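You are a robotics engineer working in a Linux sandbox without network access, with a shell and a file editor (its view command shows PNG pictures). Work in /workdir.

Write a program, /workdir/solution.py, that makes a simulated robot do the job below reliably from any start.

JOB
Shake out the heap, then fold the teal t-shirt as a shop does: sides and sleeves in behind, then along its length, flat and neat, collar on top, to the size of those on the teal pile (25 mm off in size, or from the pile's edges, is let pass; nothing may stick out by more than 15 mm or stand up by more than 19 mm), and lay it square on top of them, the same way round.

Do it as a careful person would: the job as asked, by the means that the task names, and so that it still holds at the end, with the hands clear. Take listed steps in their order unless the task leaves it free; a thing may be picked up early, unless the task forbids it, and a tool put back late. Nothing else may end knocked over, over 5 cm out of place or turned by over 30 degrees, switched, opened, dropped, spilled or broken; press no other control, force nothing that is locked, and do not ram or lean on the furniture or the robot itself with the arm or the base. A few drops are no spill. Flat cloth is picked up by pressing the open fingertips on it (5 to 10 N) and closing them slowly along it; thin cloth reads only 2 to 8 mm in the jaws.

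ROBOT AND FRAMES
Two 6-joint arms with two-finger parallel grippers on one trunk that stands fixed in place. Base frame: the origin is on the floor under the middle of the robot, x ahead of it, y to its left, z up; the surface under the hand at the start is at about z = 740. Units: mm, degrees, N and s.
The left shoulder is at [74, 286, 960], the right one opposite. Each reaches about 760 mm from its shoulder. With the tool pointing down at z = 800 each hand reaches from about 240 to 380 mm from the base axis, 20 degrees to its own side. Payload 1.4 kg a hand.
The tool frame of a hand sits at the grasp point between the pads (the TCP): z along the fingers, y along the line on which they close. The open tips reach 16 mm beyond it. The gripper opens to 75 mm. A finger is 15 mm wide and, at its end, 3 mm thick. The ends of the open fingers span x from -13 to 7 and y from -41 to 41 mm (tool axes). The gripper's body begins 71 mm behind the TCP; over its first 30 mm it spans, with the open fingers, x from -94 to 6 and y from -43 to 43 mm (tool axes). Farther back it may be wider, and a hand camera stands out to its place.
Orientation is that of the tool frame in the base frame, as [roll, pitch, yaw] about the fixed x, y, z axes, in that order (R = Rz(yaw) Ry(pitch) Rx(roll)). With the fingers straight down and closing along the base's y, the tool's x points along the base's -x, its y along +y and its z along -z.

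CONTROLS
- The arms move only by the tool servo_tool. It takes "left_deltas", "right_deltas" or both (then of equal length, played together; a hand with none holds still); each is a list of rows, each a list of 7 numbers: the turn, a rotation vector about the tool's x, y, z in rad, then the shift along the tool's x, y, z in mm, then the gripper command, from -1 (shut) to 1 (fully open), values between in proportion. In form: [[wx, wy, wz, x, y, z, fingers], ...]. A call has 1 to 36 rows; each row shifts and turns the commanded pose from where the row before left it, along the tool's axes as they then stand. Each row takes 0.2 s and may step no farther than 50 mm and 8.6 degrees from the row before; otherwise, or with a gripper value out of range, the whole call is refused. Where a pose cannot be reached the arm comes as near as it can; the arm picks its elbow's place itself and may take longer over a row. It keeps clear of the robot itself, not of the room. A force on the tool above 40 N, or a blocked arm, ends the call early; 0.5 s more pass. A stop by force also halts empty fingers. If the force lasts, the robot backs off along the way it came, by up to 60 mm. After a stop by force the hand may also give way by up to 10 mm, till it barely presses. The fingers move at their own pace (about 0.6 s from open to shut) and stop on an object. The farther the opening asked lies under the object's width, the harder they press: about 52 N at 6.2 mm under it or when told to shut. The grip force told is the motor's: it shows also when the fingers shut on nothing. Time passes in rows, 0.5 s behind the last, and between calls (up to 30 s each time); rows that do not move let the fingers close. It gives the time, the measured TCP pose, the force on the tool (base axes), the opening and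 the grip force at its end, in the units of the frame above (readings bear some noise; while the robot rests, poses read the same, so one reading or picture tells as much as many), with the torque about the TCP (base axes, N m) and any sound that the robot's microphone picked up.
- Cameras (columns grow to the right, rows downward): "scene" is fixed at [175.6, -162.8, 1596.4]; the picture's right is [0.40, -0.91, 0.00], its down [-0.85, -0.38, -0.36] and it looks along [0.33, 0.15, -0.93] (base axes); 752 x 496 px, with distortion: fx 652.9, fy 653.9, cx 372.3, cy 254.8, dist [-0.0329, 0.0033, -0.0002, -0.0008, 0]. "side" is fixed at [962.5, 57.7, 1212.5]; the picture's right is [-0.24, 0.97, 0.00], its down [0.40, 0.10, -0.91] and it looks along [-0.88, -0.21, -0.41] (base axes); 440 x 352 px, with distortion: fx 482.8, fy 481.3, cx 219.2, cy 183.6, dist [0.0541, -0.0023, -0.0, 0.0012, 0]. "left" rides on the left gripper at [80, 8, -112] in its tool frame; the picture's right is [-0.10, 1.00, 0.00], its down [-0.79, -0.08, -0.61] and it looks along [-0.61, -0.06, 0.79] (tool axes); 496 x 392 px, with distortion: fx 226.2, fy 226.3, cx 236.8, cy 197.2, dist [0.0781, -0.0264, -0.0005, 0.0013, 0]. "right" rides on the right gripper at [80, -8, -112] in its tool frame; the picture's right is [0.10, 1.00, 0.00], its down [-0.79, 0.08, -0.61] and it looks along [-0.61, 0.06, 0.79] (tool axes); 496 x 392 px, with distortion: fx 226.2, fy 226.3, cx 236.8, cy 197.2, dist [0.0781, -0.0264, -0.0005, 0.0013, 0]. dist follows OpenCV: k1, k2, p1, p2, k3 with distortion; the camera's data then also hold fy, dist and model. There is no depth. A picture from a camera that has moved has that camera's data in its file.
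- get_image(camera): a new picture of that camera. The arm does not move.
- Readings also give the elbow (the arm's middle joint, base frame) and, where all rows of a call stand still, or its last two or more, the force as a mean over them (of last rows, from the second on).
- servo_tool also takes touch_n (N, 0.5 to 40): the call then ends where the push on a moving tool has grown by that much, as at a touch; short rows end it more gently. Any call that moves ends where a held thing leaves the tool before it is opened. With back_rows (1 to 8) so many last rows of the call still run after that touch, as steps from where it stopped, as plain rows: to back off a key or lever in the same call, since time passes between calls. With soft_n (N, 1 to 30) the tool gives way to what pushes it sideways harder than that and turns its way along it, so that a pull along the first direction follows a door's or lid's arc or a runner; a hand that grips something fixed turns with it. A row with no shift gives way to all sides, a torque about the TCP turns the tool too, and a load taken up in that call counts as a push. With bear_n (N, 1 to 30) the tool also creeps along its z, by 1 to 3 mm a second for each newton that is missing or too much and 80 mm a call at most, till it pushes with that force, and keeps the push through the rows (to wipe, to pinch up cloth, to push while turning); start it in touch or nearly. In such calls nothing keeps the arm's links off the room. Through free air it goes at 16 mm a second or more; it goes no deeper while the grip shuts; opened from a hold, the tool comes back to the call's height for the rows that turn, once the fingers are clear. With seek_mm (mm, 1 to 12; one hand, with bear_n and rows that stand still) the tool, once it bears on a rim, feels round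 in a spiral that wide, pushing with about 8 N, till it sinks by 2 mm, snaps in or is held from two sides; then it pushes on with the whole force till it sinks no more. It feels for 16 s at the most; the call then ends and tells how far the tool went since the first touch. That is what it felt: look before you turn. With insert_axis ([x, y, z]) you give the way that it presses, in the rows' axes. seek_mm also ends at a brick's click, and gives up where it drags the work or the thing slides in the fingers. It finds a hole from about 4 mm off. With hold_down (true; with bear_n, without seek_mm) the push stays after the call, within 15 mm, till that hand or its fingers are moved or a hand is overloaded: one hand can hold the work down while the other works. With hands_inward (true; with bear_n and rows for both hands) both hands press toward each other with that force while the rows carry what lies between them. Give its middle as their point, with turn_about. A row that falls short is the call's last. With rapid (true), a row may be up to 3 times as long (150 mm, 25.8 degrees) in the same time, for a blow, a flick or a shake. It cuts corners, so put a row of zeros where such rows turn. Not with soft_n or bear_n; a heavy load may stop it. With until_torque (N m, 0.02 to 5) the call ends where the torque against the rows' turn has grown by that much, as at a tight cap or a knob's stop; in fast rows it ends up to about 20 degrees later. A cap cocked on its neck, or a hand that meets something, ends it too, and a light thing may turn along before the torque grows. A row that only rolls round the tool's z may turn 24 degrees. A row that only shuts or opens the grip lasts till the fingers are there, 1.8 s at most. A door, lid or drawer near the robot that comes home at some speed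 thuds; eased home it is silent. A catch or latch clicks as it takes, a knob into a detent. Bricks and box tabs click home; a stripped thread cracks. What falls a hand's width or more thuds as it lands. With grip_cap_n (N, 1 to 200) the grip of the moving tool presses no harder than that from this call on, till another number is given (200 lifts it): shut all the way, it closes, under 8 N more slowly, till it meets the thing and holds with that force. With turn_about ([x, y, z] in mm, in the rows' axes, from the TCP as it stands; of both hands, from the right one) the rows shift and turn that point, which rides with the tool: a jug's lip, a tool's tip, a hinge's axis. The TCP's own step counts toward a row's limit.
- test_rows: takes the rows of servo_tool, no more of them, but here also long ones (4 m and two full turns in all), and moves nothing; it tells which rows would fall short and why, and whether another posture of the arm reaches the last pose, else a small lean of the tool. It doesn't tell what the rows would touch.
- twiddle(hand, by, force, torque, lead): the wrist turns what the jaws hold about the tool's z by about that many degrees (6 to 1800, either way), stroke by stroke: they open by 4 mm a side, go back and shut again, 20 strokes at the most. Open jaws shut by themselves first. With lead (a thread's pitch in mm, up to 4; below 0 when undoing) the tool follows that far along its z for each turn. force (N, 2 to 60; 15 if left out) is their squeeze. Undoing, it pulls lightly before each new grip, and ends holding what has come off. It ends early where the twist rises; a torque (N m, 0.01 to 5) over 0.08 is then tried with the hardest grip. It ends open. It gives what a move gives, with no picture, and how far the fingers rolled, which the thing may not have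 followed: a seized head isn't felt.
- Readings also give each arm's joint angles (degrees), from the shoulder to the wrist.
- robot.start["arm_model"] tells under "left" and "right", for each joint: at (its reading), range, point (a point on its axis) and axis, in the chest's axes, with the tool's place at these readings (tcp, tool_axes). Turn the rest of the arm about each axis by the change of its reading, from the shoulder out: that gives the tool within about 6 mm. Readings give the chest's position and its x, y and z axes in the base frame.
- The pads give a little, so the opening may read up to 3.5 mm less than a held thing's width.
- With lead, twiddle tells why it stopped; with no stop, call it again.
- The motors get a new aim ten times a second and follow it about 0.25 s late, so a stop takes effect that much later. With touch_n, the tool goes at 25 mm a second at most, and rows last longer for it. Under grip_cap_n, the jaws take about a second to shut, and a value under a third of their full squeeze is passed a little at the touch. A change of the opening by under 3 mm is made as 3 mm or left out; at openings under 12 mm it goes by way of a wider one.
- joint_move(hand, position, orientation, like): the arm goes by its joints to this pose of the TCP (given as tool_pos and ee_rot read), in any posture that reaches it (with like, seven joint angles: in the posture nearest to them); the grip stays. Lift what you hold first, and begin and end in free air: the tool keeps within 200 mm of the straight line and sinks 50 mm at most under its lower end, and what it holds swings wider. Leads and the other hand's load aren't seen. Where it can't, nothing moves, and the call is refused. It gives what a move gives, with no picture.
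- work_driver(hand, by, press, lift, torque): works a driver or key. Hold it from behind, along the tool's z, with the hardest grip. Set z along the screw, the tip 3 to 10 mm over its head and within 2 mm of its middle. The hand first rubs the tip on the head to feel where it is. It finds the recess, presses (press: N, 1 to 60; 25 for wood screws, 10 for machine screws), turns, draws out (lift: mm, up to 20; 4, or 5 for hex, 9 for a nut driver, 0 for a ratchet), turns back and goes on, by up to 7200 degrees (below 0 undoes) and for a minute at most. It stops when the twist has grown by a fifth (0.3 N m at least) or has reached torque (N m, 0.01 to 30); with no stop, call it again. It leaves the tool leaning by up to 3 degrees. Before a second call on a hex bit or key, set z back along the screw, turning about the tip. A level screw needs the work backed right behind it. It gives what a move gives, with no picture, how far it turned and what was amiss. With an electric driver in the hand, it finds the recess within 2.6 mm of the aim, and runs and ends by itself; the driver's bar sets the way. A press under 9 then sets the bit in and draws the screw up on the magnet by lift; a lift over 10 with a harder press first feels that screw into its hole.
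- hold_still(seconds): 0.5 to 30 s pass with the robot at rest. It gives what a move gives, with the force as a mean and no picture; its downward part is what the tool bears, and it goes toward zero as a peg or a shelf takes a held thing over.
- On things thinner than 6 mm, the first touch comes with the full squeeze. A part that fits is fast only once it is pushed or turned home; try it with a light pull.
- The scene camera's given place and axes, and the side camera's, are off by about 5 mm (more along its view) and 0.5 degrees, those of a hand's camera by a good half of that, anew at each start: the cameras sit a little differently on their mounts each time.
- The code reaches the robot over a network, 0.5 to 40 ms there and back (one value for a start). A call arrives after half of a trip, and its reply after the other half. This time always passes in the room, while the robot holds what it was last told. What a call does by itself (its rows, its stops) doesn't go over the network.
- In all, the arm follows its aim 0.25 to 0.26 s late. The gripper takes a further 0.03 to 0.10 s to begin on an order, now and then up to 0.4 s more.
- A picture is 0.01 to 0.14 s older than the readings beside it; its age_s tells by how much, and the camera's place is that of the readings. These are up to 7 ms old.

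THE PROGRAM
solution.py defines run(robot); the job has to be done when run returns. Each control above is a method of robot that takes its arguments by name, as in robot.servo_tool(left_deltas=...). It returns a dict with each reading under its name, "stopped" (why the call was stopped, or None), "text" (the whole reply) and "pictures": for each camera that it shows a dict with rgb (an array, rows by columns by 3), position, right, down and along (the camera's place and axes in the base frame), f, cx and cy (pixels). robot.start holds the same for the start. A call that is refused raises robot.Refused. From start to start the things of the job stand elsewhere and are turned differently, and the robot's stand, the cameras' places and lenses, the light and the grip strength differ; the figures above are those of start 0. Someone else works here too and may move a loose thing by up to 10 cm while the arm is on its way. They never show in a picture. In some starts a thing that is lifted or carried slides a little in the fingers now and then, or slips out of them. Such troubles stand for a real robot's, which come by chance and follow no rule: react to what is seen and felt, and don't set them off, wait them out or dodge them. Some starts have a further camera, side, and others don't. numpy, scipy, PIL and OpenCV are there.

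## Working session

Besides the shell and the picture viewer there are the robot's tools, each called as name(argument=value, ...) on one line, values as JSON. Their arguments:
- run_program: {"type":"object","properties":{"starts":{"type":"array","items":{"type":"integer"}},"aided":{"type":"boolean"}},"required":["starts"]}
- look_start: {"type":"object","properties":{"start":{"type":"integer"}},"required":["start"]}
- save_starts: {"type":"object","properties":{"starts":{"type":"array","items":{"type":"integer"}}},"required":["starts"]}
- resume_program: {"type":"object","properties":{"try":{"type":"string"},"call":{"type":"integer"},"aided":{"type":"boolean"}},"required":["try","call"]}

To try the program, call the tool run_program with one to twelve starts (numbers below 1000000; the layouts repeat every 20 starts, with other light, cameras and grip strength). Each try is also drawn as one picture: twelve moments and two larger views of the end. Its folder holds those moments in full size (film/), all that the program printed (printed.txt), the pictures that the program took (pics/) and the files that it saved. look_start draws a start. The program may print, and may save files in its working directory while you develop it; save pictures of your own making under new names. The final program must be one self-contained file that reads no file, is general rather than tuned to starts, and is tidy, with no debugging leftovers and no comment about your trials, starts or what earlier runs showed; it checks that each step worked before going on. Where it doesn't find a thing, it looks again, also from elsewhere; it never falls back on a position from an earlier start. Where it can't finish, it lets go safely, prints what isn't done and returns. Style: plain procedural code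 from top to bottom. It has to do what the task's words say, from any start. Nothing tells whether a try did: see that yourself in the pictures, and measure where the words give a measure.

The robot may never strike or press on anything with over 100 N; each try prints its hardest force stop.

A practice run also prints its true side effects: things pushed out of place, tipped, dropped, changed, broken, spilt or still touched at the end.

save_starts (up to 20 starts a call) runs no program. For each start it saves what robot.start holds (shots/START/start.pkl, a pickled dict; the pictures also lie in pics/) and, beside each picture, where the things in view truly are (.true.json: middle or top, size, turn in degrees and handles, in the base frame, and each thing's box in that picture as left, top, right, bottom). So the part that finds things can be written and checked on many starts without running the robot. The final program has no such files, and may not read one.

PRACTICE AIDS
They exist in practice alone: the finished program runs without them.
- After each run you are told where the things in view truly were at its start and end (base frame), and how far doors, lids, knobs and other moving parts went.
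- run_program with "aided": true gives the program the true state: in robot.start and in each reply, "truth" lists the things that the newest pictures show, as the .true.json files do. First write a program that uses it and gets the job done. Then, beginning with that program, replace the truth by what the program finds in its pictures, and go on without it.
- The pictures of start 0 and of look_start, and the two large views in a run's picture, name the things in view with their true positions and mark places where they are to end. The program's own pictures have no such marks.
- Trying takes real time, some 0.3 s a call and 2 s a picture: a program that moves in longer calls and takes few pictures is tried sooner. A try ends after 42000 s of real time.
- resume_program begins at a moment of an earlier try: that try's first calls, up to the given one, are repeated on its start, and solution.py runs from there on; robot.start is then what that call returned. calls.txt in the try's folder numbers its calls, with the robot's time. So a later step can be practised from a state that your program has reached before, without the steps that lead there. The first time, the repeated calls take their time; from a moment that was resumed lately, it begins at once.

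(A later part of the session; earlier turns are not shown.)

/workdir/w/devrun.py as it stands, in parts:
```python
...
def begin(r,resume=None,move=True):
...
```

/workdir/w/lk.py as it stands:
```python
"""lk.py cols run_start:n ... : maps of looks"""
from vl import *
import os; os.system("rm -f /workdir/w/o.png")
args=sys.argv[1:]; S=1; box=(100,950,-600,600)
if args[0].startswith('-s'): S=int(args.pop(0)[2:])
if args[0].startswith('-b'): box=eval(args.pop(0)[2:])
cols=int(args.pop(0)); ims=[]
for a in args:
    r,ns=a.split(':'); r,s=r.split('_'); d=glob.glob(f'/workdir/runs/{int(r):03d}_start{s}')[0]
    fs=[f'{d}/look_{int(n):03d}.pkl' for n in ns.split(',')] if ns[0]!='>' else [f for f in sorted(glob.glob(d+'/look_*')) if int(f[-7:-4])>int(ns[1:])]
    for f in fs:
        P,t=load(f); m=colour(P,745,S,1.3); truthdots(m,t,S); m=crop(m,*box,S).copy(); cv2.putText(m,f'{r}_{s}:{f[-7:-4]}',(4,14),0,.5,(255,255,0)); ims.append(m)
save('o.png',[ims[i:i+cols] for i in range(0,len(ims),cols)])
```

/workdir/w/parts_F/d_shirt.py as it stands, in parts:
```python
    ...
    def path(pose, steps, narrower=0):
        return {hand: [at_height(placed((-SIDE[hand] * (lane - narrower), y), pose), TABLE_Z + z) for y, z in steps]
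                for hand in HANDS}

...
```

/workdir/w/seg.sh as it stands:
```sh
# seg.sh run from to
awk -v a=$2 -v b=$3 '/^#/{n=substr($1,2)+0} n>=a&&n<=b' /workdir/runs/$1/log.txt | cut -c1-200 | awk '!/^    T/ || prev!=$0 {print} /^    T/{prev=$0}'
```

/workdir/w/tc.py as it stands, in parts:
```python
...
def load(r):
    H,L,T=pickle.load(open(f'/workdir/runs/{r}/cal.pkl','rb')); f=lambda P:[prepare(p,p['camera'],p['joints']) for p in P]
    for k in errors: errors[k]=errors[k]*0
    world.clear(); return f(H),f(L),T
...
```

```bash
cd /workdir && ls runs | tail -5; ls runs/089_start232/pics | wc -l; ls runs/089_start232/pics | sed -n 1,30p | tr '\n' ' '; cat w/sum.sh; sh w/sum.sh 089 200; python3 - <<'E'
import pickle
L=pickle.load(open('/workdir/w/layouts.pkl','rb'))
print(type(L))
for k in (L if isinstance(L,dict) else range(len(L))): print(k,L[k])
E
```

```text
087_start203
088_start211
088_start220
089_start224
089_start232
336
000_left.json 000_left.png 000_right.json 000_right.png 000_scene.json 000_scene.png 000_side.json 000_side.png 004_scene.json 004_scene.png 006_left.json 006_left.png 007_right.json 007_right.png 010_left.json 010_left.png 011_right.json 011_right.png 014_left.json 014_left.png 015_right.json 015_right.png 017_left.json 017_left.png 018_right.json 018_right.png 021_left.json 021_left.png 022_right.json 022_right.png for d in /workdir/runs/$1_*; do echo == $d; grep -v "^#\|^    T \[\[\|^LOOK\|^PEEK\|^lay\|^    board\|^  File\|^    [a-z~^]\|^room\|MARK late\|^  *~" $d/log.txt | sed 's/^CAL {.table.: array(\(.*\)), .board.*} /CAL \1 /' | cut -c1-${2:-260}; ls $d/look_* | sed 's/.*look_//;s/.pkl//' | tr '\n' ' '; echo; done
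== /workdir/runs/089_start224
CALSHARE 0.9707158351409978
CAL [ 534.3, -423. ,  -11.8] [-1.9 -1.5 -0. ]
[445. 235.   0.]
MARK cal 24 21:25:04
board [ 343.1 -599.5   -5. ] goal [ 305. -654.    0.]
skim 0.0 744.3806712322971 5.985772234895159 742.1193287677029
skim 8.0 744.8593863407333 1.3779205979141296 743.1378630248837
skim 18.0 745.1250659262178 0.2724142554046638 742.7852113540706
skim 32.0 744.777890092382 2.283511787219505 744.7908330489081
skim 55.0 744.810572543782 0.26416375794546243 744.7444242630716
skim 90.0 745.1827129069725 -1.5683953999313562 744.0617113560991
skim 102.34729489118307 744.8292662399456 0.0 743.7324451161535
MARK make_room 44 21:26:05
MARK take_heap 59 21:28:18
diagonal 754.5345818945997
sleeve [891.8 103.6 -46.4] 0.7623762376237624
neck [886.8 105.1 -45.5] 0.9565217391304348 [ 3.4 -4.1]
MARK take_shoulders 102 21:53:27
shoulders 426.22636382670856
corner [ 430.  -195.6] [ 423.8 -113.8] -208.11318191335428
side 594.3564082638602
MARK take_one_side 137 22:07:15
inspect [695.6 232.9  -2.4] 0.9491525423728814 [689.6 230.   -1.3] 1.0
print 0.0
fold [(146.0, -100), (134.0, -500)] slack [-13.2  -7.9] [695.6 232.9  -1.8]
strip [683.8 238.1  -3.6] [683.8 238.1  -3.6]
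MARK fold_second_side 158 22:14:26
widths [284.0, 288.5, 294.0]
swing [807.7 186.  -47.8] -10.632223871868945
MARK swing_round 175 22:18:16
end [775.6 230.6 -38.1] 0.6823529411764706
lane 128.0 {'left': -638.5, 'right': -646.5} [767.5 236.9 -38. ] [768.5 235.5 -37. ]
follow [666.8 -39.8 -90. ] [690.  -48.2 -90. ] 0.9305555555555556
stroke {'left': -116.27032655084409, 'right': 139.2783576570867} -320.0 [629.7  51.4 -37. ] [690.  -48.2 -91.7]
overlap -40 83.0 2.033510365993827
overlap -16.0 97.5 1.915121063864048
overlap -13.0 {'left': 3.5285309132160743, 'right': -3.5285309132160743}
overlap (100.0, -0.03493031358884876)
MARK fold_length 221 22:33:05
packet [413.3 -44.2  -2.5] 98.5 -0.011401389308366367 [[-149, -150, -151, -152, -152, -153, -154, -154, -154, -153, -151, -145, -143, -126], [146, 150, 151, 151, 150, 150, 147, 148, 147, 147, 146, 142
grips {'left': array([ 35.9, 118.2, 741.3]), 'right': array([  36.9, -119.4,  742.7])}
MARK push_away 265 22:45:32
packet [620.6 -54.7  -1.3] 93.5 -0.014261405072522371 [[-145, -149, -151, -153, -155, -152, -151, -152, -154, -155, -152, -149, -136, -132], [138, 149, 151, 152, 153, 152, 152, 146, 144, 143, 142, 140
board [ 322.9 -656.8   -3.9] goal [ 377.6 -357.7   -0. ]
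skim 0.0 753.6052061633721 7.429447725556703 736.0
skim 8.0 753.8576454554834 5.613226397711737 735.0
skim 18.0 753.8042916392162 5.456648296302309 734.0
skim 32.0 753.7265340778519 1.5421032218615056 729.5421032218615
skim 55.0 752.0442394787186 -0.5772790965985242 723.5421032218615
skim 90.0 750.827294464986 1.3028394018101412 718.8449426236716
skim 140.0 749.0831823491329 3.3707324639182654 717.6324927384569
skim 200.0 746.8340367985508 4.330730680292298 719.6291866201984
skim 260.0 745.5177756691586 3.6586049159099376 722.2700158669497
skim 279.06840947603814 745.4222285709361 3.3283857999604254 724.676173095974
board [ 377.2 -448.4    2. ] goal [402.6 -57.7  -0. ]
skim 0.0 748.1015188495743 -1.8207942041501057 733.3984811504257
skim 8.0 747.8506150735649 1.7763263677579484 731.8241924446188
skim 18.0 747.9040552716398 7.654940321190008 733.420137172979
skim 32.0 747.7424631249463 5.866079497178582 735.1776740480327
skim 55.0 747.5114815179231 5.811517353826319 737.1661925301096
skim 90.0 746.6823521897994 1.232845373100746 736.2166857134109
skim 140.0 745.9528932236833 4.298407350355045 739.0621998400827
skim 200.0 745.4578053520576 3.5156609811539212 741.6200554691791
skim 260.0 745.0164930076733 -0.8580173523599973 741.1035624615058
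skim 277.00741798767575 744.6777738818681 -2.3263963282402376 740.9257885796377
board [ 389.7 -213.2   -2.8] goal [402.6 -57.7  -0. ]
skim 0.0 744.5506138508059 0.8534013962706269 737.8027875454648
skim 8.0 744.6380281926147 0.7415360712306371 738.4062954240807
skim 18.0 744.597072056029 1.4726167661958696 739.7818401342475
skim 32.0 744.6647030449986 0.41790949697837093 740.0350465862273
skim 55.0 744.2209016883817 1.874928695160681 742.1890735930062
skim 90.0 744.3024447596995 0.4228554448814138 742.8094842781882
skim 140.0 744.0172788675598 -3.2532141497842617 743.2922054106284
skim 188.60493613583253 744.9526965659113 -5.17683658957825 742.8395088447171
follow [620.6 -54.7  -1.3] [619.8 -53.7  -1.5] 1.0
grips {'left': array([ 36.5, 113.2, 743.4]), 'right': array([  34.4, -116.2,  746.1])}
   !! right hand out of reach, approached as far as the arm can: row 4 (row 4: the arm would meet the robot's body; short by 10.0 mm and 2.0 degrees)
   !! right hand out of reach, approached as far as the arm can: row 1 (row 1: the arm would meet the robot's body; short by 28.0 mm and 2.0 degrees)
   !! right hand out of reach, approached as far as the arm can: row 1 (row 1: the arm would meet the robot's body; short by 45.0 mm and 1.0 degrees)
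stack: an arm fell short of its aim
   !! right hand out of reach, approached as far as the arm can: row 1 (row 1: the arm would meet the robot's body; short by 32.0 mm and 2.0 degrees)
   !! right hand out of reach, approached as far as the arm can: row 1 (row 1: the arm would meet the robot's body; short by 62.0 mm and 3.0 degrees)
   !! right hand out of reach, approached as far as the arm can: row 1 (row 1: the arm would meet the robot's body; short by 43.0 mm and 12.0 degrees)
   !! right hand out of reach, approached as far as the arm can: row 1 (row 1: the arm would meet the robot's body; short by 24.0 mm and 19.0 degrees)
stack: row 1 steps farther than a row can; nothing moved
   !! right hand out of reach, approached as far as the arm can: row 1 (row 1: the arm would meet the robot's body; short by 43.0 mm and 13.0 degrees)
011 044 053 068 089 120 146 167 184 203 207 211 218 230 274 295 316 335 342 
== /workdir/runs/089_start232
CALSHARE 0.9138276553106213
CAL [ 646. , -155.2,   14. ] [-0.  -1.8  0.1]
[445. 290.   0.]
MARK cal 24 21:25:00
board [ 545.  -381.8   13.1] goal [ 455. -599.    0.]
skim 0.0 746.9341206089509 -9.221460609795864 734.5658793910491
skim 8.0 742.2722685777915 2.9275432400213273 739.721154053279
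skim 18.0 742.8822961529494 -8.650623456550715 741.3388579003296
skim 32.0 745.1123437949655 -5.649924458421422 740.7265141053641
skim 55.0 745.5876685799366 -8.817238709814722 739.6388455254275
skim 90.0 745.3733989879357 -5.239724239503489 738.7654465374918
skim 140.0 745.3083871306031 -8.859205975335025 737.9570594068887
skim 200.0 745.4917886546225 -7.191597460609352 736.9652707522662
skim 251.76406342885667 745.4835536866876 -4.20938661123274 735.9817170655786
board [ 472.2 -571.3   -0.1] goal [ 455. -599.    0.]
skim 0.0 744.3619545771057 -4.286940902498292 737.1380454228943
skim 8.0 741.6001955668065 -7.6948164702279085 740.0378498560877
skim 18.0 741.0054337056511 -4.9832129289659335 743.0378498560877
skim 32.0 741.0447954777866 -5.683052686851649 746.0378498560877
skim 55.0 741.0391346674514 -6.316901695146734 749.0378498560877
skim 68.13182154190385 742.2868629491642 -9.747184944255228 751.2509869069236
MARK make_room 63 21:26:48
MARK take_heap 78 21:28:43
diagonal 780.3762069610643
sleeve [949.5 276.1 -46.3] 1.0
neck [946.5 276.  -45.7] 1.0 [ 3.  -4.1]
MARK take_shoulders 117 21:50:29
shoulders 404.9175605762972
corner [ 406. -154.] [393.8 -56.2] -142.4587802881486
side 666.1473452454022
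MARK take_one_side 153 22:03:18
inspect [683.9 307.    0.8] 1.0 [717.5 300.8  -1.4] 0.9333333333333333
print 0.0
fold [(137.0, -100), (141.0, -500)] slack [ 0.6 -3. ] [683.9 307.    1.5]
strip [658.9 304.7   2.1] [658.9 304.7   0.1]
MARK fold_second_side 174 22:09:38
widths [288.0, 285.0, 288.0]
swing [783.5 273.3 -42.3] 0
MARK swing_round 191 22:13:02
end [781.1 291.2 -38.7] 0.7529411764705882
lane 119.25 {'left': -637.0, 'right': -656.5} [758.3 308.7 -36.2] [737.4 322.1 -31. ]
follow [664.6  27.  -90. ] [676.6   5.5 -95.6] 0.9315068493150684
stroke {'left': -97.95029539360745, 'right': 128.1583803289345} -320.0 [619.3 125.6 -31. ] [676.6   5.5 -93.9]
overlap -40 81.5 7.840475091263896
overlap -13.75 96.0 6.29931084327695
overlap -7.75 {'left': 11.77168361805074, 'right': -11.77168361805074}
overlap (97.5, 0.11055347091932441)
MARK fold_length 236 22:29:34
packet [408.8  19.7  -1.6] 100.5 0.06052631578947371 [[-142, -142, -144, -145, -147, -149, -148, -146, -146, -146, -138, -134, -130, -134], [141, 143, 143, 144, 143, 145, 145, 146, 143, 142, 140, 138,
grips {'left': array([ 36.4, 112.7, 743.4]), 'right': array([  34.2, -113.4,  742.4])}
MARK push_away 280 22:44:14
packet [621.7   4.4   0.5] 95.0 0.05830206378986912 [[-142, -145, -146, -148, -147, -146, -146, -146, -145, -144, -140, -136, -129, -134], [139, 143, 145, 146, 145, 146, 146, 144, 141, 139, 138, 136, 
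board [ 456.1 -600.8    0.4] goal [ 378.7 -298.6    0. ]
skim 0.0 743.8544949660055 9.061744545778646 742.6455050339945
skim 8.0 744.9019389556557 -9.584860232106367 742.2435660783387
skim 18.0 744.7179051226917 -5.0074247550370705 742.025660955647
skim 32.0 744.8812526071858 -10.6219582228458 741.6444083484612
skim 55.0 752.1801746288775 1.275214736729886 736.9196230851911
skim 90.0 751.1433204950744 -1.1382209052481396 730.9196230851911
skim 140.0 750.4733060970291 1.6791520054798734 726.6254689936419
skim 200.0 749.9596176839391 3.6644771013797204 724.8303284110825
skim 222.76156105244596 750.093824537033 5.8382508416102095 724.2365038740495
board [ 455.7 -504.7   -6.4] goal [ 378.7 -298.6    0. ]
skim 0.0 742.9184005602727 -8.097330461349742 738.5815994397273
skim 8.0 743.8268536469988 -8.640504049378286 739.2547457927285
skim 18.0 743.5416339489918 -8.403639845624223 740.2131118437367
skim 32.0 743.9880929022187 -9.090105705414597 740.725018941518
skim 55.0 750.1795768003212 -5.67673371880064 735.0454421411968
skim 90.0 750.4182532372612 -5.41493158305435 729.1271889039356
skim 140.0 750.4871440586252 -2.458496899926935 723.1400448453104
skim 200.0 749.6304338683233 2.4656836686501338 720.4752946456373
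skim 247.15994525330433 749.4915335843132 4.112210411205162 719.5959714725293
board [ 435.2 -385.9   -2.3] goal [ 378.7 -298.6    0. ]
skim 0.0 745.2024247454056 -4.249119330378515 736.2975752545944
skim 8.0 742.11573635273 -0.2962722072899179 738.6818389018645
skim 18.0 742.2846062626344 -7.472577109510043 740.8972326392301
skim 32.0 742.2989227870152 -7.158612717471115 743.0983098522149
skim 55.0 743.003436822224 -8.203003167270321 744.5948730299909
skim 90.0 743.5101809549475 -7.343358884073584 745.5846920750434
skim 133.51699046142795 744.9316769766489 -5.984873324208451 745.1530150983946
board [ 392.7 -298.    -3.1] goal [403.7   1.4   0. ]
skim 0.0 743.7352121394712 -2.592493081469995 737.7647878605288
skim 8.0 741.3107462922453 0.40203914515794953 741.1668270056867
skim 18.0 741.380018800842 -3.016463880697666 744.1668270056867
skim 32.0 741.6400358621415 -4.589250504489002 747.0267911435452
skim 55.0 741.7142821254332 -4.647345183565721 749.812509018112
skim 90.0 744.152943948496 -5.123580017221399 750.159565069616
skim 140.0 745.5575972181224 -6.178302680244817 749.1019678514936
skim 200.0 745.4275897713352 -3.6479394156837963 748.1743780801584
skim 260.0 745.0151723217847 -3.6859031242735782 747.6592057583737
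skim 276.0179239018306 745.374332632414 -3.41409123038237 746.7848731259596
board [409.5 -53.3  -3.2] goal [403.7   1.4   0. ]
skim 0.0 743.2090383546879 -3.3938987750278993 738.2909616453121
skim 8.0 742.8449351691648 -3.9999082406275326 739.9460264761473
skim 18.0 743.3878776650442 -4.779576011370595 741.058148811103
skim 32.0 743.2404004682203 -4.290437365980789 742.3177483428827
skim 55.0 743.4591785748004 -2.9242365967524035 743.3585697680824
skim 86.24033797946132 745.0336363470925 -3.1102706621924385 742.8249334209899
follow [621.7   4.4   0.5] [621.8   4.9   0.5] 0.9824561403508771
grips {'left': array([ 36.4, 111.7, 745.4]), 'right': array([  36.5, -113. ,  745.2])}
MARK stack 433 23:03:11
JUDGE corners [[-180, 70, 16], [-172, -219, -37], [168, -206, -34], [133, 61, 14]] neck [168, -70, 2] middle [-24, -72, 4] top 41.0 own [[90, -4, 6], [36, -131, 8], [90, -55, 15], [-14, -75, 8]] pile 
pile [-1.7 66.4 20.8 23.7] 108.0 0.02772045028142563
check_pile: the shirt does not lie square on the pile
MARK scan2 450 23:03:53
board [407.6   3.3  -1.5] goal [ 545.  -381.8   13.1]
skim 0.0 779.7103792077618 10.05703346718693 736.0
skim 8.0 779.9556148784662 8.718525921544623 735.0
skim 18.0 780.1200560771716 8.20021307550906 734.0
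skim 32.0 780.5882931831011 8.199929869133301 733.0
skim 55.0 780.6382070113054 6.62899580677788 732.0
skim 90.0 781.8575156615246 6.189172589751028 731.0
skim 140.0 783.290604920363 2.557348739546513 727.5573487395466
skim 200.0 784.6005428198265 -5.747819374332987 721.5573487395466
skim 260.0 786.2158603198322 -7.086811017482244 715.5573487395466
skim 286.5030355581947 786.8947306284291 -7.740166748060935 709.5573487395466
board [ 478.1 -291.    -4.1] goal [ 545.  -381.8   13.1]
skim 0.0 779.3441126558232 9.075197463065646 736.0
skim 8.0 779.1882602762398 10.267929940668125 735.0
skim 18.0 779.4966603575648 9.577176234730375 734.0
skim 32.0 779.3147400745959 12.872165189025798 733.0
skim 55.0 779.0289958272399 14.042655769189896 732.0
skim 90.0 778.9235667132235 14.781293754906727 731.0
skim 131.70850851460807 778.6258236927963 13.540241670571167 730.0
board [ 524.  -370.1    0.4] goal [ 545.  -381.8   13.1]
skim 0.0 744.9012825681112 -6.642759376557156 736.5987174318888
skim 8.0 743.929705663617 -4.852129110882985 737.1690117682717
skim 18.0 743.3974735562446 -6.896091741745734 738.2715382120272
skim 32.0 743.1511132793563 -4.348542704771706 739.6204249326709
skim 55.0 743.1229039424642 -2.5728148413388654 740.9975209902067
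skim 58.17937973345412 743.2189547860863 -8.499809193010657 742.2785662041204
board [ 527.9 -356.1    1.6] goal [ 545.  -381.8   13.1]
skim 0.0 779.371612926612 10.282391434149666 736.0
skim 8.0 779.1820557395156 11.71448901921044 735.0
skim 18.0 778.7896946493084 14.207497013656988 734.0
skim 32.0 778.9317984032394 16.604947155220124 733.0
skim 55.0 778.2899213860336 16.36162912802274 732.0
skim 60.32975118330247 778.5177239310125 15.21430323586816 731.0
MARK put_board_back 525 23:21:07
011 046 063 072 087 108 134 162 183 200 218 222 226 233 245 289 309 329 347 368 385 392 444 473 491 508 525 
<class 'dict'>
12 ('073_start32', array([ 645.79408895, -154.62605296,   14.22567445]), array([ 545.67529113, -381.90468064,   13.30808481]))
0 ('084_start180', array([ 552.06765716, -422.28581287,  -14.65914849]), array([ 360.47239585, -518.41881213,  -13.74426748]))
7 ('024_start27', array([ 521.11977625, -408.83799303,  -11.56683215]), array([ 331.08474977, -579.37427668,    1.08164845]))
5 ('083_start165', array([ 523.94520259, -398.81013623,   -8.77060269]), array([ 344.61504321, -548.9112731 ,  -11.63064068]))
13 ('079_start133', array([ 644.10963327, -194.82400968,    9.72770706]), array([ 575.48185375, -345.06614089,   16.6322767 ]))
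6 ('075_start86', array([ 602.00577018, -308.99712739,    2.07239577]), array([ 434.06329958, -491.59067753,    3.73006193]))
18 ('069_start58', array([ 631.08458081, -211.79633027,   10.33677367]), array([ 510.91959989, -418.7759527 ,   19.09627298]))
1 ('073_start81', array([ 540.09472371, -380.69684169,   -7.41787239]), array([ 363.44753691, -506.43668785,   -8.57891332]))
17 ('083_start177', array([ 579.1009952 , -367.7230419 ,   -3.97172547]), array([ 415.84914184, -531.09559788,    5.07892253]))
2 ('076_start102', array([ 562.84341663, -366.08743688,   -3.84060641]), array([ 391.43074214, -537.65358106,    4.19927285]))
15 ('076_start115', array([ 5.83223802e+02, -3.09576884e+02,  5.22425811e-01]), array([ 411.24596799, -526.47194634,    4.89652022]))
4 ('079_start144', array([ 535.28348778, -421.7037468 ,  -11.74829318]), array([ 343.77975307, -598.98816402,   -5.08205115]))
10 ('077_start130', array([ 646.05037381, -223.69549349,    7.54524744]), array([ 501.95983658, -397.43089157,   14.68871414]))
8 ('080_start148', array([ 550.5389794 , -331.98297395,   -1.23698606]), array([ 397.7008957 , -527.41065453,   -7.80059993]))
16 ('080_start156', array([ 617.57888662, -292.94125376,    2.28786877]), array([ 475.25227494, -472.54297921,   -7.60475069]))
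19 ('084_start199', array([ 662.91791211, -172.65462999,   12.23748668]), array([ 540.00312115, -371.19867418,   19.15242102]))
9 ('cal_29.pkl', array([ 536.82664427, -384.96267435,   -7.46162133]), array([ 362.5848846 , -573.85167307,  -10.6371289 ]))
14 ('cal_34.pkl', array([ 650.29014915, -170.79359127,   12.34848669]), array([ 518.16282738, -383.57214788,    9.41581568]))
```

```bash
cd /workdir && cat > w/drv_full.py <<'E'
import sys; sys.path.insert(0,'/workdir/w')
import devrun, time, traceback
import d_shirt as d
T0=time.time(); so=d.shake_out; sn=devrun.snap
def limited(m):
    assert time.time()-T0<50*60,'dev limit'
    return so(m)
d.shake_out=limited
devrun.snap=lambda cams=(): sn(cams)
def run(r):
    try:
        R=devrun.begin(r,move=False); d.run(R); print('END',time.strftime('%H:%M:%S'))
    except Exception: traceback.print_exc(file=sys.stdout)
    sys.stdout.flush()
E
cat > w/head.txt <<'E'
"""Shakes out a heaped t-shirt, folds it as a shop does and lays it on the pile.

The cameras first find the table and the pile, and by them how the soft arms truly stand. The pile's board is slid
aside. The shirt is shaken and regripped till it hangs by its shoulders, laid on its face with one side folded in, and
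the other side is turned over. The chest is rolled over the hem. The board is brought before the folded shirt, which
is drawn up onto the pile and patted flat, and then the board is slid back to where it stood.
"""
E
python3 w/build.py /tmp/x.py; cp w/drv_full.py solution.py; cp -r w/parts w/parts_U; cat w/fake.py | head -60; cat w/ft.py
```

```text
1453 lines; longest 137
"""a robot that just follows, to catch errors in the code"""
import sys,pickle,os; sys.path.insert(0,'/workdir/w'); sys.path.insert(0,'/workdir/w/parts')
from a_motion import *
import a_motion as c
class Fake:
    class Refused(Exception): pass
    def __init__(s,length=640):
        s.p={h:list(pose_for(h,REST[h]))+[1.] for h in HANDS}; s.t=0; s.start=s.rd(); s.L=length
    def rd(s):
        r={'stopped':None,'text':'','time_s':round(s.t,1)}
        P={h:s.p[h][0].copy() for h in HANDS}
        if len(holding)==2:
            d=P['left']-P['right']; n=np.linalg.norm(d)
            if n>s.L: P['left']-=d/n*(n-s.L)/2; P['right']+=d/n*(n-s.L)/2
        for h in HANDS:
            r[h+'_tool_pos']=P[h]; r[h+'_ee_rot']=Rotation.from_matrix(s.p[h][1]).as_euler('xyz',degrees=True); r[h+'_grip_width']=max(3.0,37.5*(s.p[h][2]+1)); r[h+'_contact_force']=[0,0,max(0,749-P[h][2])*.3]
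        return r
    def servo_tool(s,rapid=False,**k):
        import caps; worst=(999,)
        for i in range(len(k.get('left_deltas') or k.get('right_deltas'))):
          worst=min(worst,caps.clearance(*[joints_for(h,*s.p[h][:2]) for h in HANDS])+(i,s.p['left'][0].round(),s.p['right'][0].round()),key=lambda w:w[0])
          for h in HANDS:
            for row in k.get(h+'_deltas',[])[i:i+1]:
                assert np.linalg.norm(row[3:6])<(150 if rapid else 50) and np.degrees(np.linalg.norm(row[:3]))<(25.8 if rapid else 8.6),row
                p,A,g=s.p[h]; s.p[h]=[p+A@row[3:6],A@Rotation.from_rotvec(row[:3]).as_matrix(),row[6]]
                q=joints_for(h,*s.p[h][:2]); assert np.linalg.norm(pose_for(h,q)[0]-s.p[h][0])<.5 and (q>JOINT_LOW-4).all() and (q<JOINT_HIGH+4).all(),(h,q)
        if worst[0]<30: print('   CLASH?',round(worst[0]),*worst[1:])
        s.t+=.5+.2*len(k.get('left_deltas') or k.get('right_deltas')); return s.rd()
"""ft.py state 'code': run code on the fake robot"""
import sys,pickle,types; sys.path[:0]=['/workdir/w','/workdir/w/parts']
import fake, devrun
from d_shirt import *
import d_shirt as d
def setup(st):
    global r
    S=pickle.load(open(f'/workdir/runs/{st}.pkl','rb')); world.update(S['world']); errors.update(S['errors'])
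    r=fake.Fake(); devrun.setall('robot',r); readings.update(r.start); devrun.MODS[2].devrun=d.devrun=types.SimpleNamespace(judge=lambda:0,keep=lambda *a:0,snap=lambda *a:print({h:(tip_of(h),joints_for(h,*aim[h][:2])) for h in HANDS}))
    for h in HANDS: aim[h]=[measured(h),None,1.0]; adopt_measured(h); adrift.clear()
def pics(f):
    P,W,E,T=pickle.load(open(f'/workdir/runs/{f}.pkl','rb')); return [prepare(p,p['camera'],p['joints']) for p in P]
if __name__=='__main__': setup(sys.argv[1]); exec(sys.argv[2])
```

run_program(starts=[249,251], aided=true)

```text
start 249: the program ran to its end; ended at 326 s after 257 calls; force stops 0; side effects: shop shirt is still touched; picture: runs/090_start249/film.png
truly, at the start (base frame, mm): teal t-shirt middle [493.0, -118.0, 784.0], its own corners (two of the hem, then the upper outer ends) [[497.0, -24.0, 744.0], [510.0, -131.0, 742.0], [378.0, -23.0, 752.0], [561.0, -57.0, 741.0]], the middle of its top edge [448.0, -223.0, 745.0], 12% lying open; smoked cupboard door middle [-36.0, 479.0, 1228.0], turned to 0.0 degrees (shut 0.0, open 110.0)
truly, at the end (base frame, mm): teal t-shirt middle [623.0, -45.0, 756.0], its own corners (two of the hem, then the upper outer ends) [[799.0, -3.0, 751.0], [733.0, -107.0, 745.0], [718.0, -36.0, 745.0], [585.0, -21.0, 767.0]], the middle of its top edge [721.0, -78.0, 768.0], 25% lying open; smoked cupboard door middle [-36.0, 479.0, 1228.0], turned to 0.0 degrees (shut 0.0, open 110.0)
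truly, parts that move: smoked cupboard door turns from 0 (shut) to 110 (open) degrees: 0 at the start, 0 to 0 on the way, 0 at the end

start 251: the program ran to its end; ended at 314 s after 259 calls; force stops 0; side effects: shirt board was pushed out of place; shop shirt is still touched; picture: runs/090_start251/film.png
truly, at the start (base frame, mm): teal t-shirt middle [533.0, -44.0, 784.0], its own corners (two of the hem, then the upper outer ends) [[525.0, 49.0, 744.0], [552.0, -55.0, 742.0], [408.0, 36.0, 752.0], [593.0, 24.0, 741.0]], the middle of its top edge [501.0, -154.0, 745.0], 12% lying open; folded teal t-shirt middle [446.0, -513.0, 777.0], turned -91.0 degrees; folded teal t-shirt middle [452.0, -519.0, 758.0], turned -93.0 degrees; shirt board middle [454.0, -517.0, 744.0], turned -92.0 degrees
truly, at the end (base frame, mm): teal t-shirt middle [551.0, 17.0, 752.0], its own corners (two of the hem, then the upper outer ends) [[667.0, 113.0, 747.0], [636.0, -34.0, 745.0], [597.0, 28.0, 749.0], [562.0, 33.0, 752.0]], the middle of its top edge [723.0, -2.0, 752.0], 30% lying open
truly, parts that move: smoked cupboard door turns from 0 (shut) to 110 (open) degrees: 0 at the start, 0 to 0 on the way, 0 at the end
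```

```bash
cd /workdir; sh w/sum.sh 090 330 | grep -v ^skim
```

```text
== /workdir/runs/090_start249
CALSHARE 1.0425985090521832
CAL [ 532.9, -383.1,   -7.4] [-2.9 -2.6 -0.5]
MARK find_bearings 26 23:44:55
board [ 360.2 -573.6  -10.5] goal [ 360. -604.    0.]
MARK make_room 46 23:45:57
MARK take_heap 60 23:49:55
diagonal 756.9122013460375
sleeve [935.2 165.5 -49.7] 0.9801980198019802
neck [934.8 162.  -49.3] 0.9347826086956522 [ 2.9 -6. ]
MARK take_shoulders 98 00:15:23
shoulders 412.94947496099394
corner [ 393.  -153.5] [397.1 -57.1] -151.47473748049697
side 609.9249201156714
MARK take_one_side 128 00:32:18
inspect [718.1 310.6  -3.7] 0.6295399515738499 [719.3 294.3  -3.1] 0.9111111111111111
print 0.0
fold [(132.0, -100), (145.0, -500)] slack [ 9.9 31.5] [718.1 310.6  -2.9]
strip [685.7 306.9  -1.1] [685.7 306.9  -2.9]
MARK fold_second_side 150 00:37:56
widths [264.5, 282.0, 290.0]
swing [829.2 274.8 -50.5] -85.60937691559047
MARK swing_round 167 00:41:20
end [738.9 280.9 -35.2] 0.6
lane 123.0 {'left': -637.0, 'right': -641.0} [745.7 276.  -35.1] [748.6 273.9 -35.2]
follow [653.8   7.9 -90. ] [690.  -52.  -99.2] 0.6753246753246753
stroke {'left': -113.07701149081518, 'right': 128.83222680169663} -320.0 [623.9  97.2 -35.2] [ 690.   -52.  -100.1]
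overlap -40 23.0 8.391396048120527
overlap 9.0 54.0 -0.17977420697425123
overlap 9.0 {'left': 9.69558704453449, 'right': -9.69558704453449}
overlap (62.0, -0.0781536293164221)
MARK fold_length 213 00:56:38
push_away: an edge of the shirt is not where it should be
push_away: an edge of the shirt is not where it should be
MARK make_room 243 00:57:43
MARK take_heap 257 00:59:35
Traceback (most recent call last):
AssertionError: dev limit
013 046 055 069 089 113 137 159 176 195 199 203 210 222 237 252 
== /workdir/runs/090_start251
CALSHARE 0.9176470588235294
CAL [ 606. , -303.3,   -0.3] [-2.3 -0.6  0.1]
MARK find_bearings 26 23:45:01
board [ 451.7 -517.3   -1.8] goal [ 395. -599.    0.]
MARK make_room 48 23:46:09
MARK take_heap 62 23:47:52
diagonal 739.9254487654352
sleeve [899.6 271.3 -43.1] 1.0
neck [893.5 264.7 -43.4] 0.8043478260869565 [-8.8 -4.9]
MARK take_shoulders 102 00:11:05
shoulders 393.71144681794453
corner [ 407.9 -153.8] [414.2 -55. ] -136.85572340897227
side 601.3059763245408
MARK take_one_side 131 00:29:45
inspect [713.2 286.5  -3.1] 1.0 [736.6 280.   -5.5] 0.9111111111111111
print 0.0
fold [(128.0, -100), (121.0, -500)] slack [6.9 2.6] [713.2 286.5  -3.4]
strip [682.2 291.1  -4.4] [682.2 291.1  -4.4]
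MARK fold_second_side 153 00:35:18
widths [301.5, 289.0, 289.5]
swing [788.7 251.2 -43.4] 0
MARK swing_round 170 00:38:16
end [765.  284.8 -36.5] 0.5647058823529412
lane 121.5 {'left': -625.0, 'right': -653.0} [739.5 302.6 -33.5] [744.3 298.5 -32.6]
follow [659.   12.1 -90. ] [669.5  24.9 -86.9] 1.0
stroke {'left': -105.43201287979815, 'right': 132.39929008751685} -320.0 [621.1 106.1 -32.6] [669.5  24.9 -87.9]
overlap -40 75.0 9.268141337612743
overlap -4.0 97.0 7.76494540439435
overlap 0.0 {'left': 19.86596624058027, 'right': -19.86596624058027}
overlap (100.0, 0.10675796126732075)
MARK fold_length 215 00:53:11
packet [382.8   8.5   4.1] 102.0 0.032381959126144236 [[-156, -158, -158, -159, -160, -161, -163, -166, -168, -169, -168, -165, -139, -139], [156, 156, 157, 161, 164, 162, 159, 155, 152, 151, 149, 146, 143, 141]]
push_away: the shirt is not folded neatly to the size of the pile
packet [382.8   8.2   4.2] 102.0 0.03467230443974593 [[-155, -157, -157, -158, -159, -161, -163, -165, -167, -169, -167, -165, -138, -139], [157, 156, 157, 162, 164, 163, 159, 154, 152, 151, 150, 146, 144, 141]]
push_away: the shirt is not folded neatly to the size of the pile
MARK make_room 245 00:54:26
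MARK take_heap 259 00:56:14
Traceback (most recent call last):
AssertionError: dev limit
013 048 057 071 093 117 140 162 179 197 201 205 212 224 239 254 
```

View /workdir/runs/090_start249/film.png

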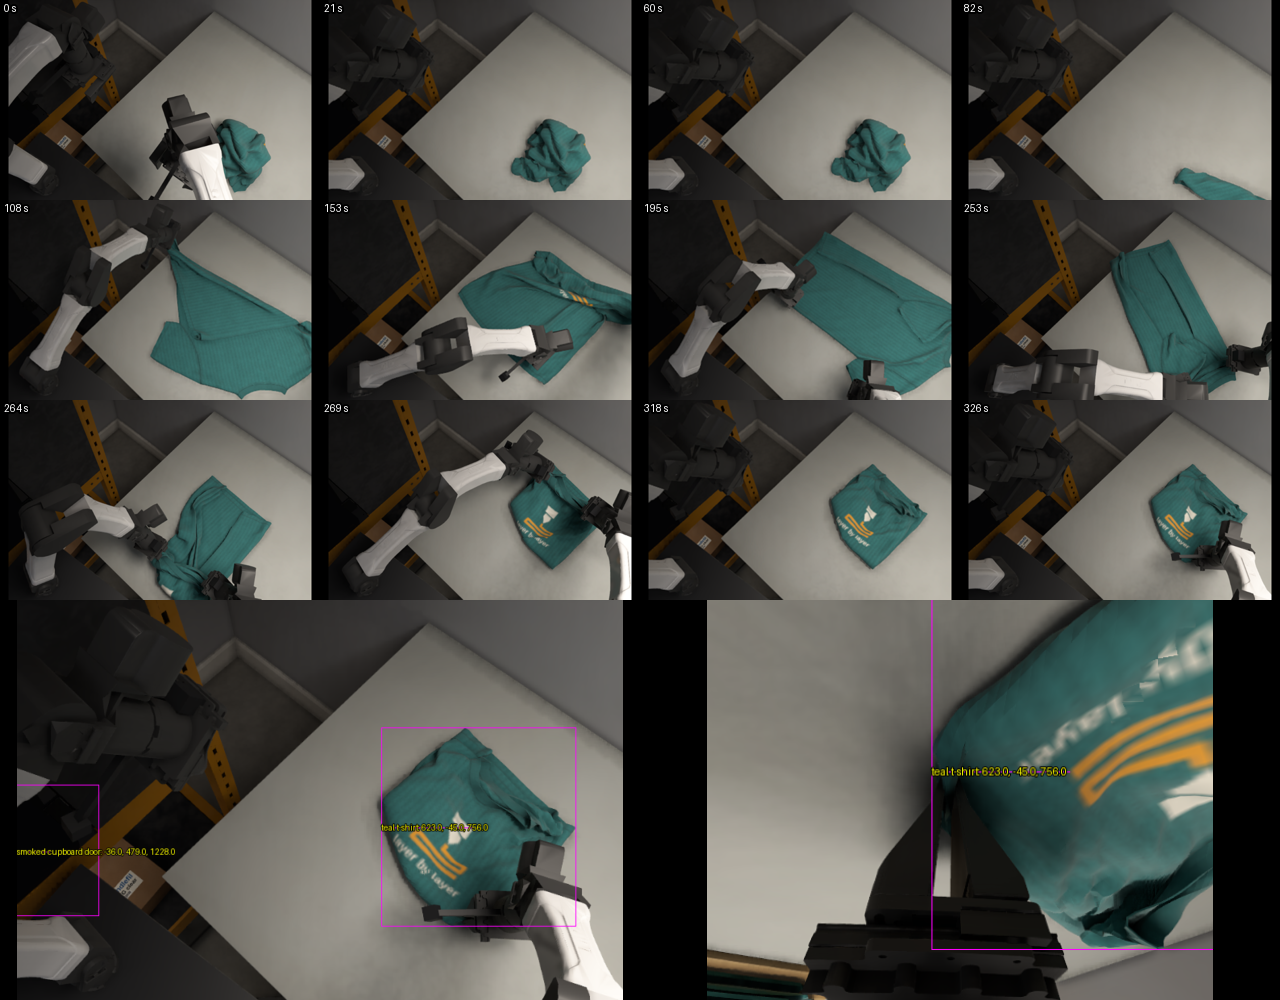

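```bash
cd /workdir/w && python3 lk.py 4 '90_249:137,159,176,222' '90_251:140,162,179,224' && sh seg.sh 090_start249 150 215 | cut -c1-220
```

```text
#150 4r 208.8s 8R  |l 339,261,1112 e5,-1,1 F1,-0,1 w41.2 |r 338,-301,1110 e1,-1,-2 F2,1,2 w41.2
MARK fold_second_side 150 00:37:56
    T [[636, 310, 771], [733, 272, 746], [650, -266, 747], [737, -203, 758]] neck [675, -353, 742] open 0.54 top 784.0
    board [356.0, -600.0, 744.0] -8.0 [ 353.4 -603.3   -7.7]
#151 5r 211.1s 9R  |l 467,166,1038 e-4,-3,4 F0,-0,-0 w0.0 |r 350,-113,1102 e-1,2,3 F0,0,0 w0.0
#154 7r 214.7s 15R  |l 372,86,1200 e3,-4,-5 F-1,1,-2 w0.0 |r 445,-518,1092 e1,2,4 F0,1,1 w0.0
#157 5r 217.3s 8R  |l 335,260,1113 e0,-1,2 F-0,-0,-0 w0.0 |r 336,-299,1112 e-1,1,1 F-0,-1,1 w0.0
#158 2r 218.0s 0  |l 334,261,1111 e0,-0,-0 F1,0,2 w0.0 |r 336,-299,1112 e-1,1,1 F0,0,1 w0.0
#159 1r 218.8s 0  |l 334,261,1111 e0,-0,-0 F1,-1,1 w0.0 |r 336,-300,1112 e-1,-0,1 F1,0,2 w0.0
LOOK 159
widths [264.5, 282.0, 290.0]
swing [829.2 274.8 -50.5] -85.60937691559047
#160 3r 220.8s 6R  |r 588,-164,852 e5,-1,10 F4,1,2 w29.9
#161 2r 221.8s 2  |r 585,-164,799 e2,-2,9 F2,-0,1 w29.9
#162 10r 222.9s 3  |r 588,-164,764 e6,-1,16 F0,-1,3 w29.9
#163 83r 225.9s 12  |r 397,-46,763 e20,2,15 F0,-2,7 w29.9
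#164 24r 226.7s 1  |r 382,-44,763 e25,6,15 F4,1,5 w29.9
#165 26r 227.6s 2  |r 383,-45,764 e1,-1,1 F-2,-2,0 w29.9
#166 28r 229.2s 5  |r 382,-46,932 e-0,-2,-11 F-1,-1,-1 w29.9
#167 3r 230.7s 5R  |r 338,-301,1115 e1,-1,4 F1,-0,1 w29.9
MARK swing_round 167 00:41:20
    T [[688, 325, 767], [758, 232, 746], [388, -167, 747], [492, -157, 759]] neck [364, -252, 742] open 0.55 top 784.0
    board [356.0, -600.0, 744.0] -8.0 [ 353.4 -603.3   -7.7]
#168 5r 233.1s 9R  |l 468,170,1034 e-2,1,1 F-4,-1,-1 w0.0 |r 350,-116,1101 e-1,-1,1 F1,-1,-0 w0.0
#171 6r 236.8s 15R  |l 370,87,1197 e0,-3,-8 F0,1,-2 w0.0 |r 446,-523,1090 e1,-3,2 F-2,0,-0 w0.0
#174 5r 239.0s 8R  |l 336,262,1110 e2,1,-1 F2,-1,3 w0.0 |r 341,-303,1111 e4,-3,-0 F1,-2,2 w0.0
#175 2r 239.7s 0  |l 336,262,1110 e1,1,-1 F0,-1,0 w0.0 |r 341,-303,1111 e4,-3,-0 F2,-1,2 w0.0
#176 1r 240.5s 0  |l 336,262,1110 e1,1,-1 F0,-0,-0 w0.0 |r 338,-302,1111 e1,-2,-0 F1,-1,2 w0.0
LOOK 176
end [738.9 280.9 -35.2] 0.6
lane 123.0 {'left': -637.0, 'right': -641.0} [745.7 276.  -35.1] [748.6 273.9 -35.2]
#177 3r 242.9s 8R  |l 291,-155,828 e2,-5,10 F-0,-2,1 w44.7 |r 489,-317,831 e4,-6,5 F0,-0,1 w45.2
#178 7r 243.9s 2  |l 289,-150,771 e-0,1,5 F-2,4,1 w44.7 |r 491,-315,778 e6,-3,5 F-0,0,1 w45.2
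#179 25r 245.2s 4  |l 292,-156,763 e6,-12,32 F0,-1,13 w44.7 |r 486,-312,758 e11,-3,15 F1,0,8 w45.2
#180 14r 245.9s 1  |l 292,-156,764 e3,-7,22 F-2,3,6 w44.7 |r 486,-312,758 e11,-3,16 F1,0,9 w45.2
#181 129r 251.5s 1  |l 295,-158,764 e7,-9,22 F-0,3,6 w2.0 |r 490,-312,758 e16,-3,17 F0,-0,5 w6.1
#182 45r 253.3s 5R  |l 328,-106,794 e-3,-1,-6 F2,-4,-1 w2.0 |r 530,-261,809 e-1,-2,3 F3,0,0 w4.1
    T [[686, 322, 767], [754, 229, 746], [397, -159, 766], [493, -160, 760]] neck [414, -231, 777] open 0.5 top 819.0
#185 66r 256.0s 10  |l 466,79,802 e-0,-5,2 F-1,0,1 w2.0 |r 666,-72,810 e-2,-4,2 F-8,-2,1 w4.1
    T [[692, 323, 744], [756, 229, 746], [524, 20, 789], [551, -62, 753]] neck [564, -25, 812] open 0.34 top 826.0
#188 53r 257.7s 4  |l 479,78,760 e13,-5,24 F-4,3,8 w1.7 |r 674,-64,764 e6,5,22 F1,-0,3 w4.1
    T [[692, 325, 742], [757, 231, 746], [534, 25, 779], [558, -62, 753]] neck [577, -11, 790] open 0.33 top 804.0
#191 183r 262.6s 20  |l 335,127,754 e18,-21,15 F-2,-2,6 w2.0 |r 341,-129,762 e33,12,17 F1,-2,8 w4.1
    T [[710, 36, 751], [654, -74, 746], [334, 41, 784], [290, -40, 756]] neck [330, -14, 791] open 0.35 top 803.0
#194 37r 263.6s 2  |l 336,122,758 e1,-5,4 F-1,1,1 w1.7 |r 344,-128,765 e3,1,3 F-1,-0,2 w4.1
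    T [[710, 37, 751], [654, -74, 746], [334, 40, 785], [290, -41, 756]] neck [330, -14, 792] open 0.35 top 805.0
PEEK 195
follow [653.8   7.9 -90. ] [690.  -52.  -99.2] 0.6753246753246753
stroke {'left': -113.07701149081518, 'right': 128.83222680169663} -320.0 [623.9  97.2 -35.2] [ 690.   -52.  -100.1]
#196 123r 267.7s 16  |l 665,74,854 e-2,-3,9 F-7,2,0 w2.0 |r 615,-168,861 e-6,7,-0 F-4,-0,-1 w3.8
    T [[798, -1, 751], [732, -105, 746], [627, 11, 805], [514, -11, 766]] neck [613, -55, 839] open 0.28 top 871.0
PEEK 199
    T [[798, -1, 751], [732, -105, 746], [628, 10, 802], [514, -11, 766]] neck [613, -55, 838] open 0.28 top 870.0
overlap -40 23.0 8.391396048120527
#200 37r 269.1s 3  |l 721,64,859 e-3,-3,5 F-3,1,2 w1.7 |r 656,-178,878 e-4,4,2 F-5,0,-0 w3.8
    T [[799, -2, 751], [733, -106, 746], [694, -18, 789], [573, -19, 772]] neck [666, -64, 854] open 0.26 top 886.0
PEEK 203
    T [[799, -2, 751], [733, -106, 746], [692, -17, 789], [574, -19, 772]] neck [667, -64, 854] open 0.26 top 886.0
overlap 9.0 54.0 -0.17977420697425123
#204 23r 270.1s 1  |l 721,63,858 e-3,-3,4 F-4,1,0 w1.7 |r 656,-178,878 e-5,4,2 F-3,-1,-0 w3.8
overlap 9.0 {'left': 9.69558704453449, 'right': -9.69558704453449}
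#207 32r 271.6s 4  |l 754,54,767 e2,-2,9 F-4,2,3 w1.7 |r 685,-182,785 e-5,1,2 F-0,0,1 w3.8
    T [[801, -2, 753], [734, -106, 746], [720, -35, 746], [588, -20, 767]] neck [709, -73, 778] open 0.26 top 793.0
PEEK 210
overlap (62.0, -0.0781536293164221)
#211 32r 273.1s 1  |l 760,53,777 e8,-3,18 F-2,0,1 w40.6 |r 688,-182,786 e-3,1,3 F-2,0,1 w40.9
#212 32r 274.7s 5  |l 753,58,917 e-0,2,-13 F-3,2,-1 w40.9 |r 689,-180,942 e-1,3,-13 F-2,-0,-2 w40.9
#213 15r 277.3s 10R  |l 333,258,1110 e-1,-3,-1 F0,1,1 w40.9 |r 338,-298,1111 e1,2,0 F2,1,3 w40.9
MARK fold_length 213 00:56:38
    T [[799, -3, 751], [734, -106, 745], [719, -35, 745], [586, -21, 768]] neck [721, -76, 769] open 0.26 top 805.0
    board [356.0, -600.0, 744.0] -8.0 [ 353.4 -603.3   -7.7]
#214 3r 279.6s 9R  |l 469,166,1037 e-2,-3,3 F0,1,1 w0.0 |r 351,-113,1101 e-1,2,1 F0,-0,0 w0.0
```

View /workdir/w/o.png

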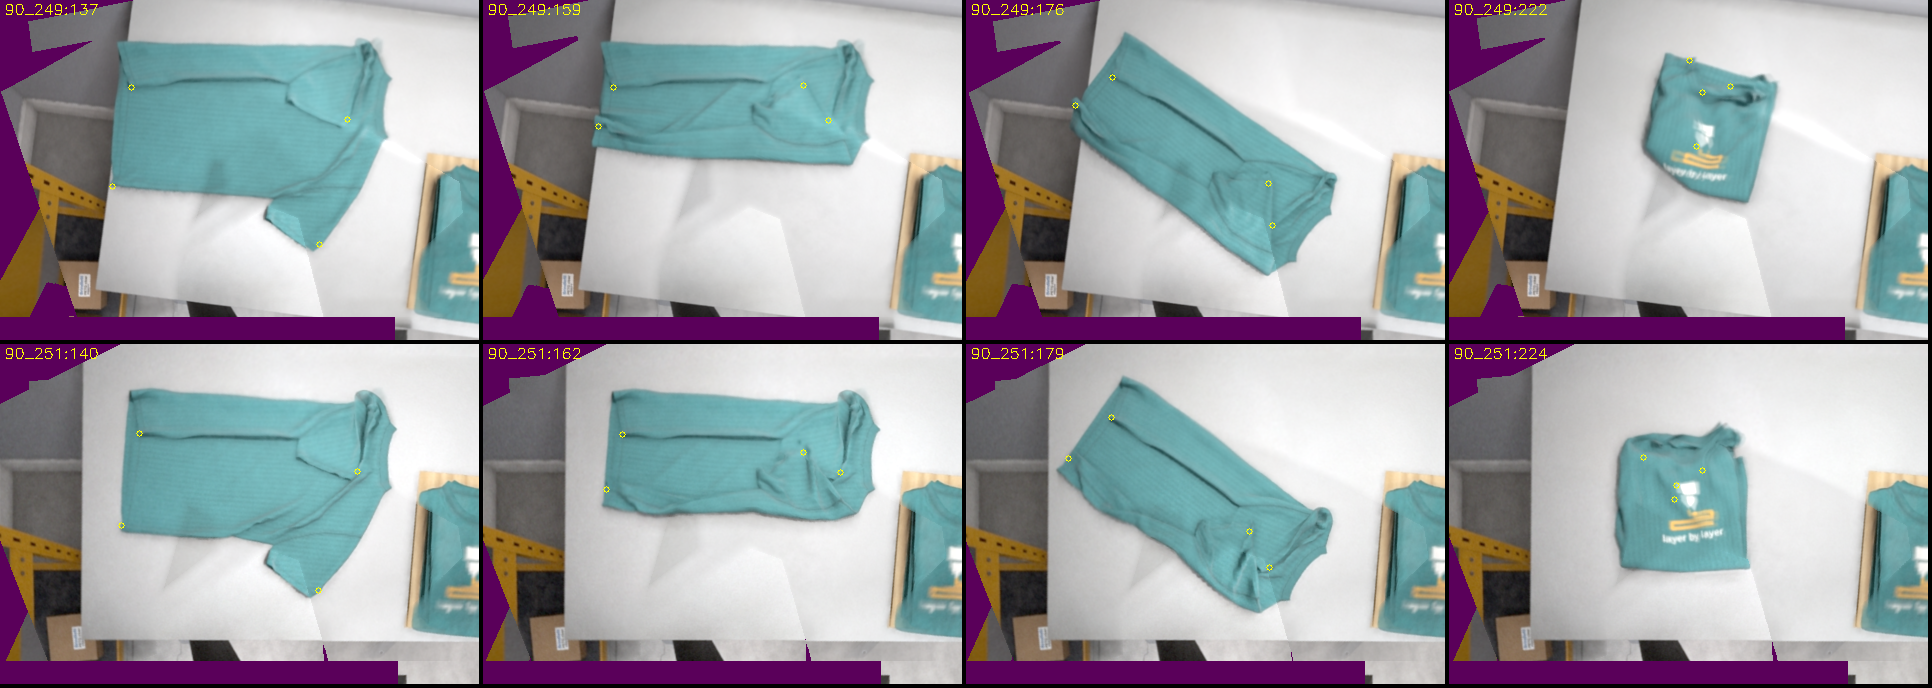

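```bash
cd /workdir/w && ls ../runs/090_start249/snap* | tr '\n' ' '; cat sp.py; python3 sp.py 4 0.63 '../runs/090_start249/snap_*scene.png'
```

```text
../runs/090_start249/snap_145_side.png ../runs/090_start249/snap_146_scene.png ../runs/090_start249/snap_183_side.png ../runs/090_start249/snap_184_scene.png ../runs/090_start249/snap_186_side.png ../runs/090_start249/snap_187_scene.png ../runs/090_start249/snap_189_side.png ../runs/090_start249/snap_190_scene.png ../runs/090_start249/snap_192_side.png ../runs/090_start249/snap_193_scene.png ../runs/090_start249/snap_197_side.png ../runs/090_start249/snap_198_scene.png ../runs/090_start249/snap_201_side.png ../runs/090_start249/snap_202_scene.png ../runs/090_start249/snap_205_side.png ../runs/090_start249/snap_206_scene.png ../runs/090_start249/snap_208_side.png ../runs/090_start249/snap_209_scene.png import sys,glob,cv2,numpy as np
cols,sc=int(sys.argv[1]),float(sys.argv[2]); ims=[]
for g in sys.argv[3:]:
    for f in sorted(glob.glob('/workdir/runs/'+g)):
        im=cv2.imread(f); h=int(400*sc); w=int(560*sc); k=min(h/im.shape[0],w/im.shape[1]); im=cv2.resize(im,None,fx=k,fy=k,interpolation=cv2.INTER_CUBIC)
        im=np.clip(im*(215/np.percentile(im,97)),0,255).astype(np.uint8)
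        o=np.zeros((h,w,3),np.uint8); o[:im.shape[0],:im.shape[1]]=im[:h,:w]
        cv2.putText(o,f.split('/')[-1].replace('snap_','')[:3],(2,14),0,.5,(0,255,255),1); ims.append(o)
while len(ims)%cols: ims.append(ims[0]*0)
cv2.imwrite('/workdir/w/o2.png',np.vstack([np.hstack(ims[i:i+cols]) for i in range(0,len(ims),cols)]))
```

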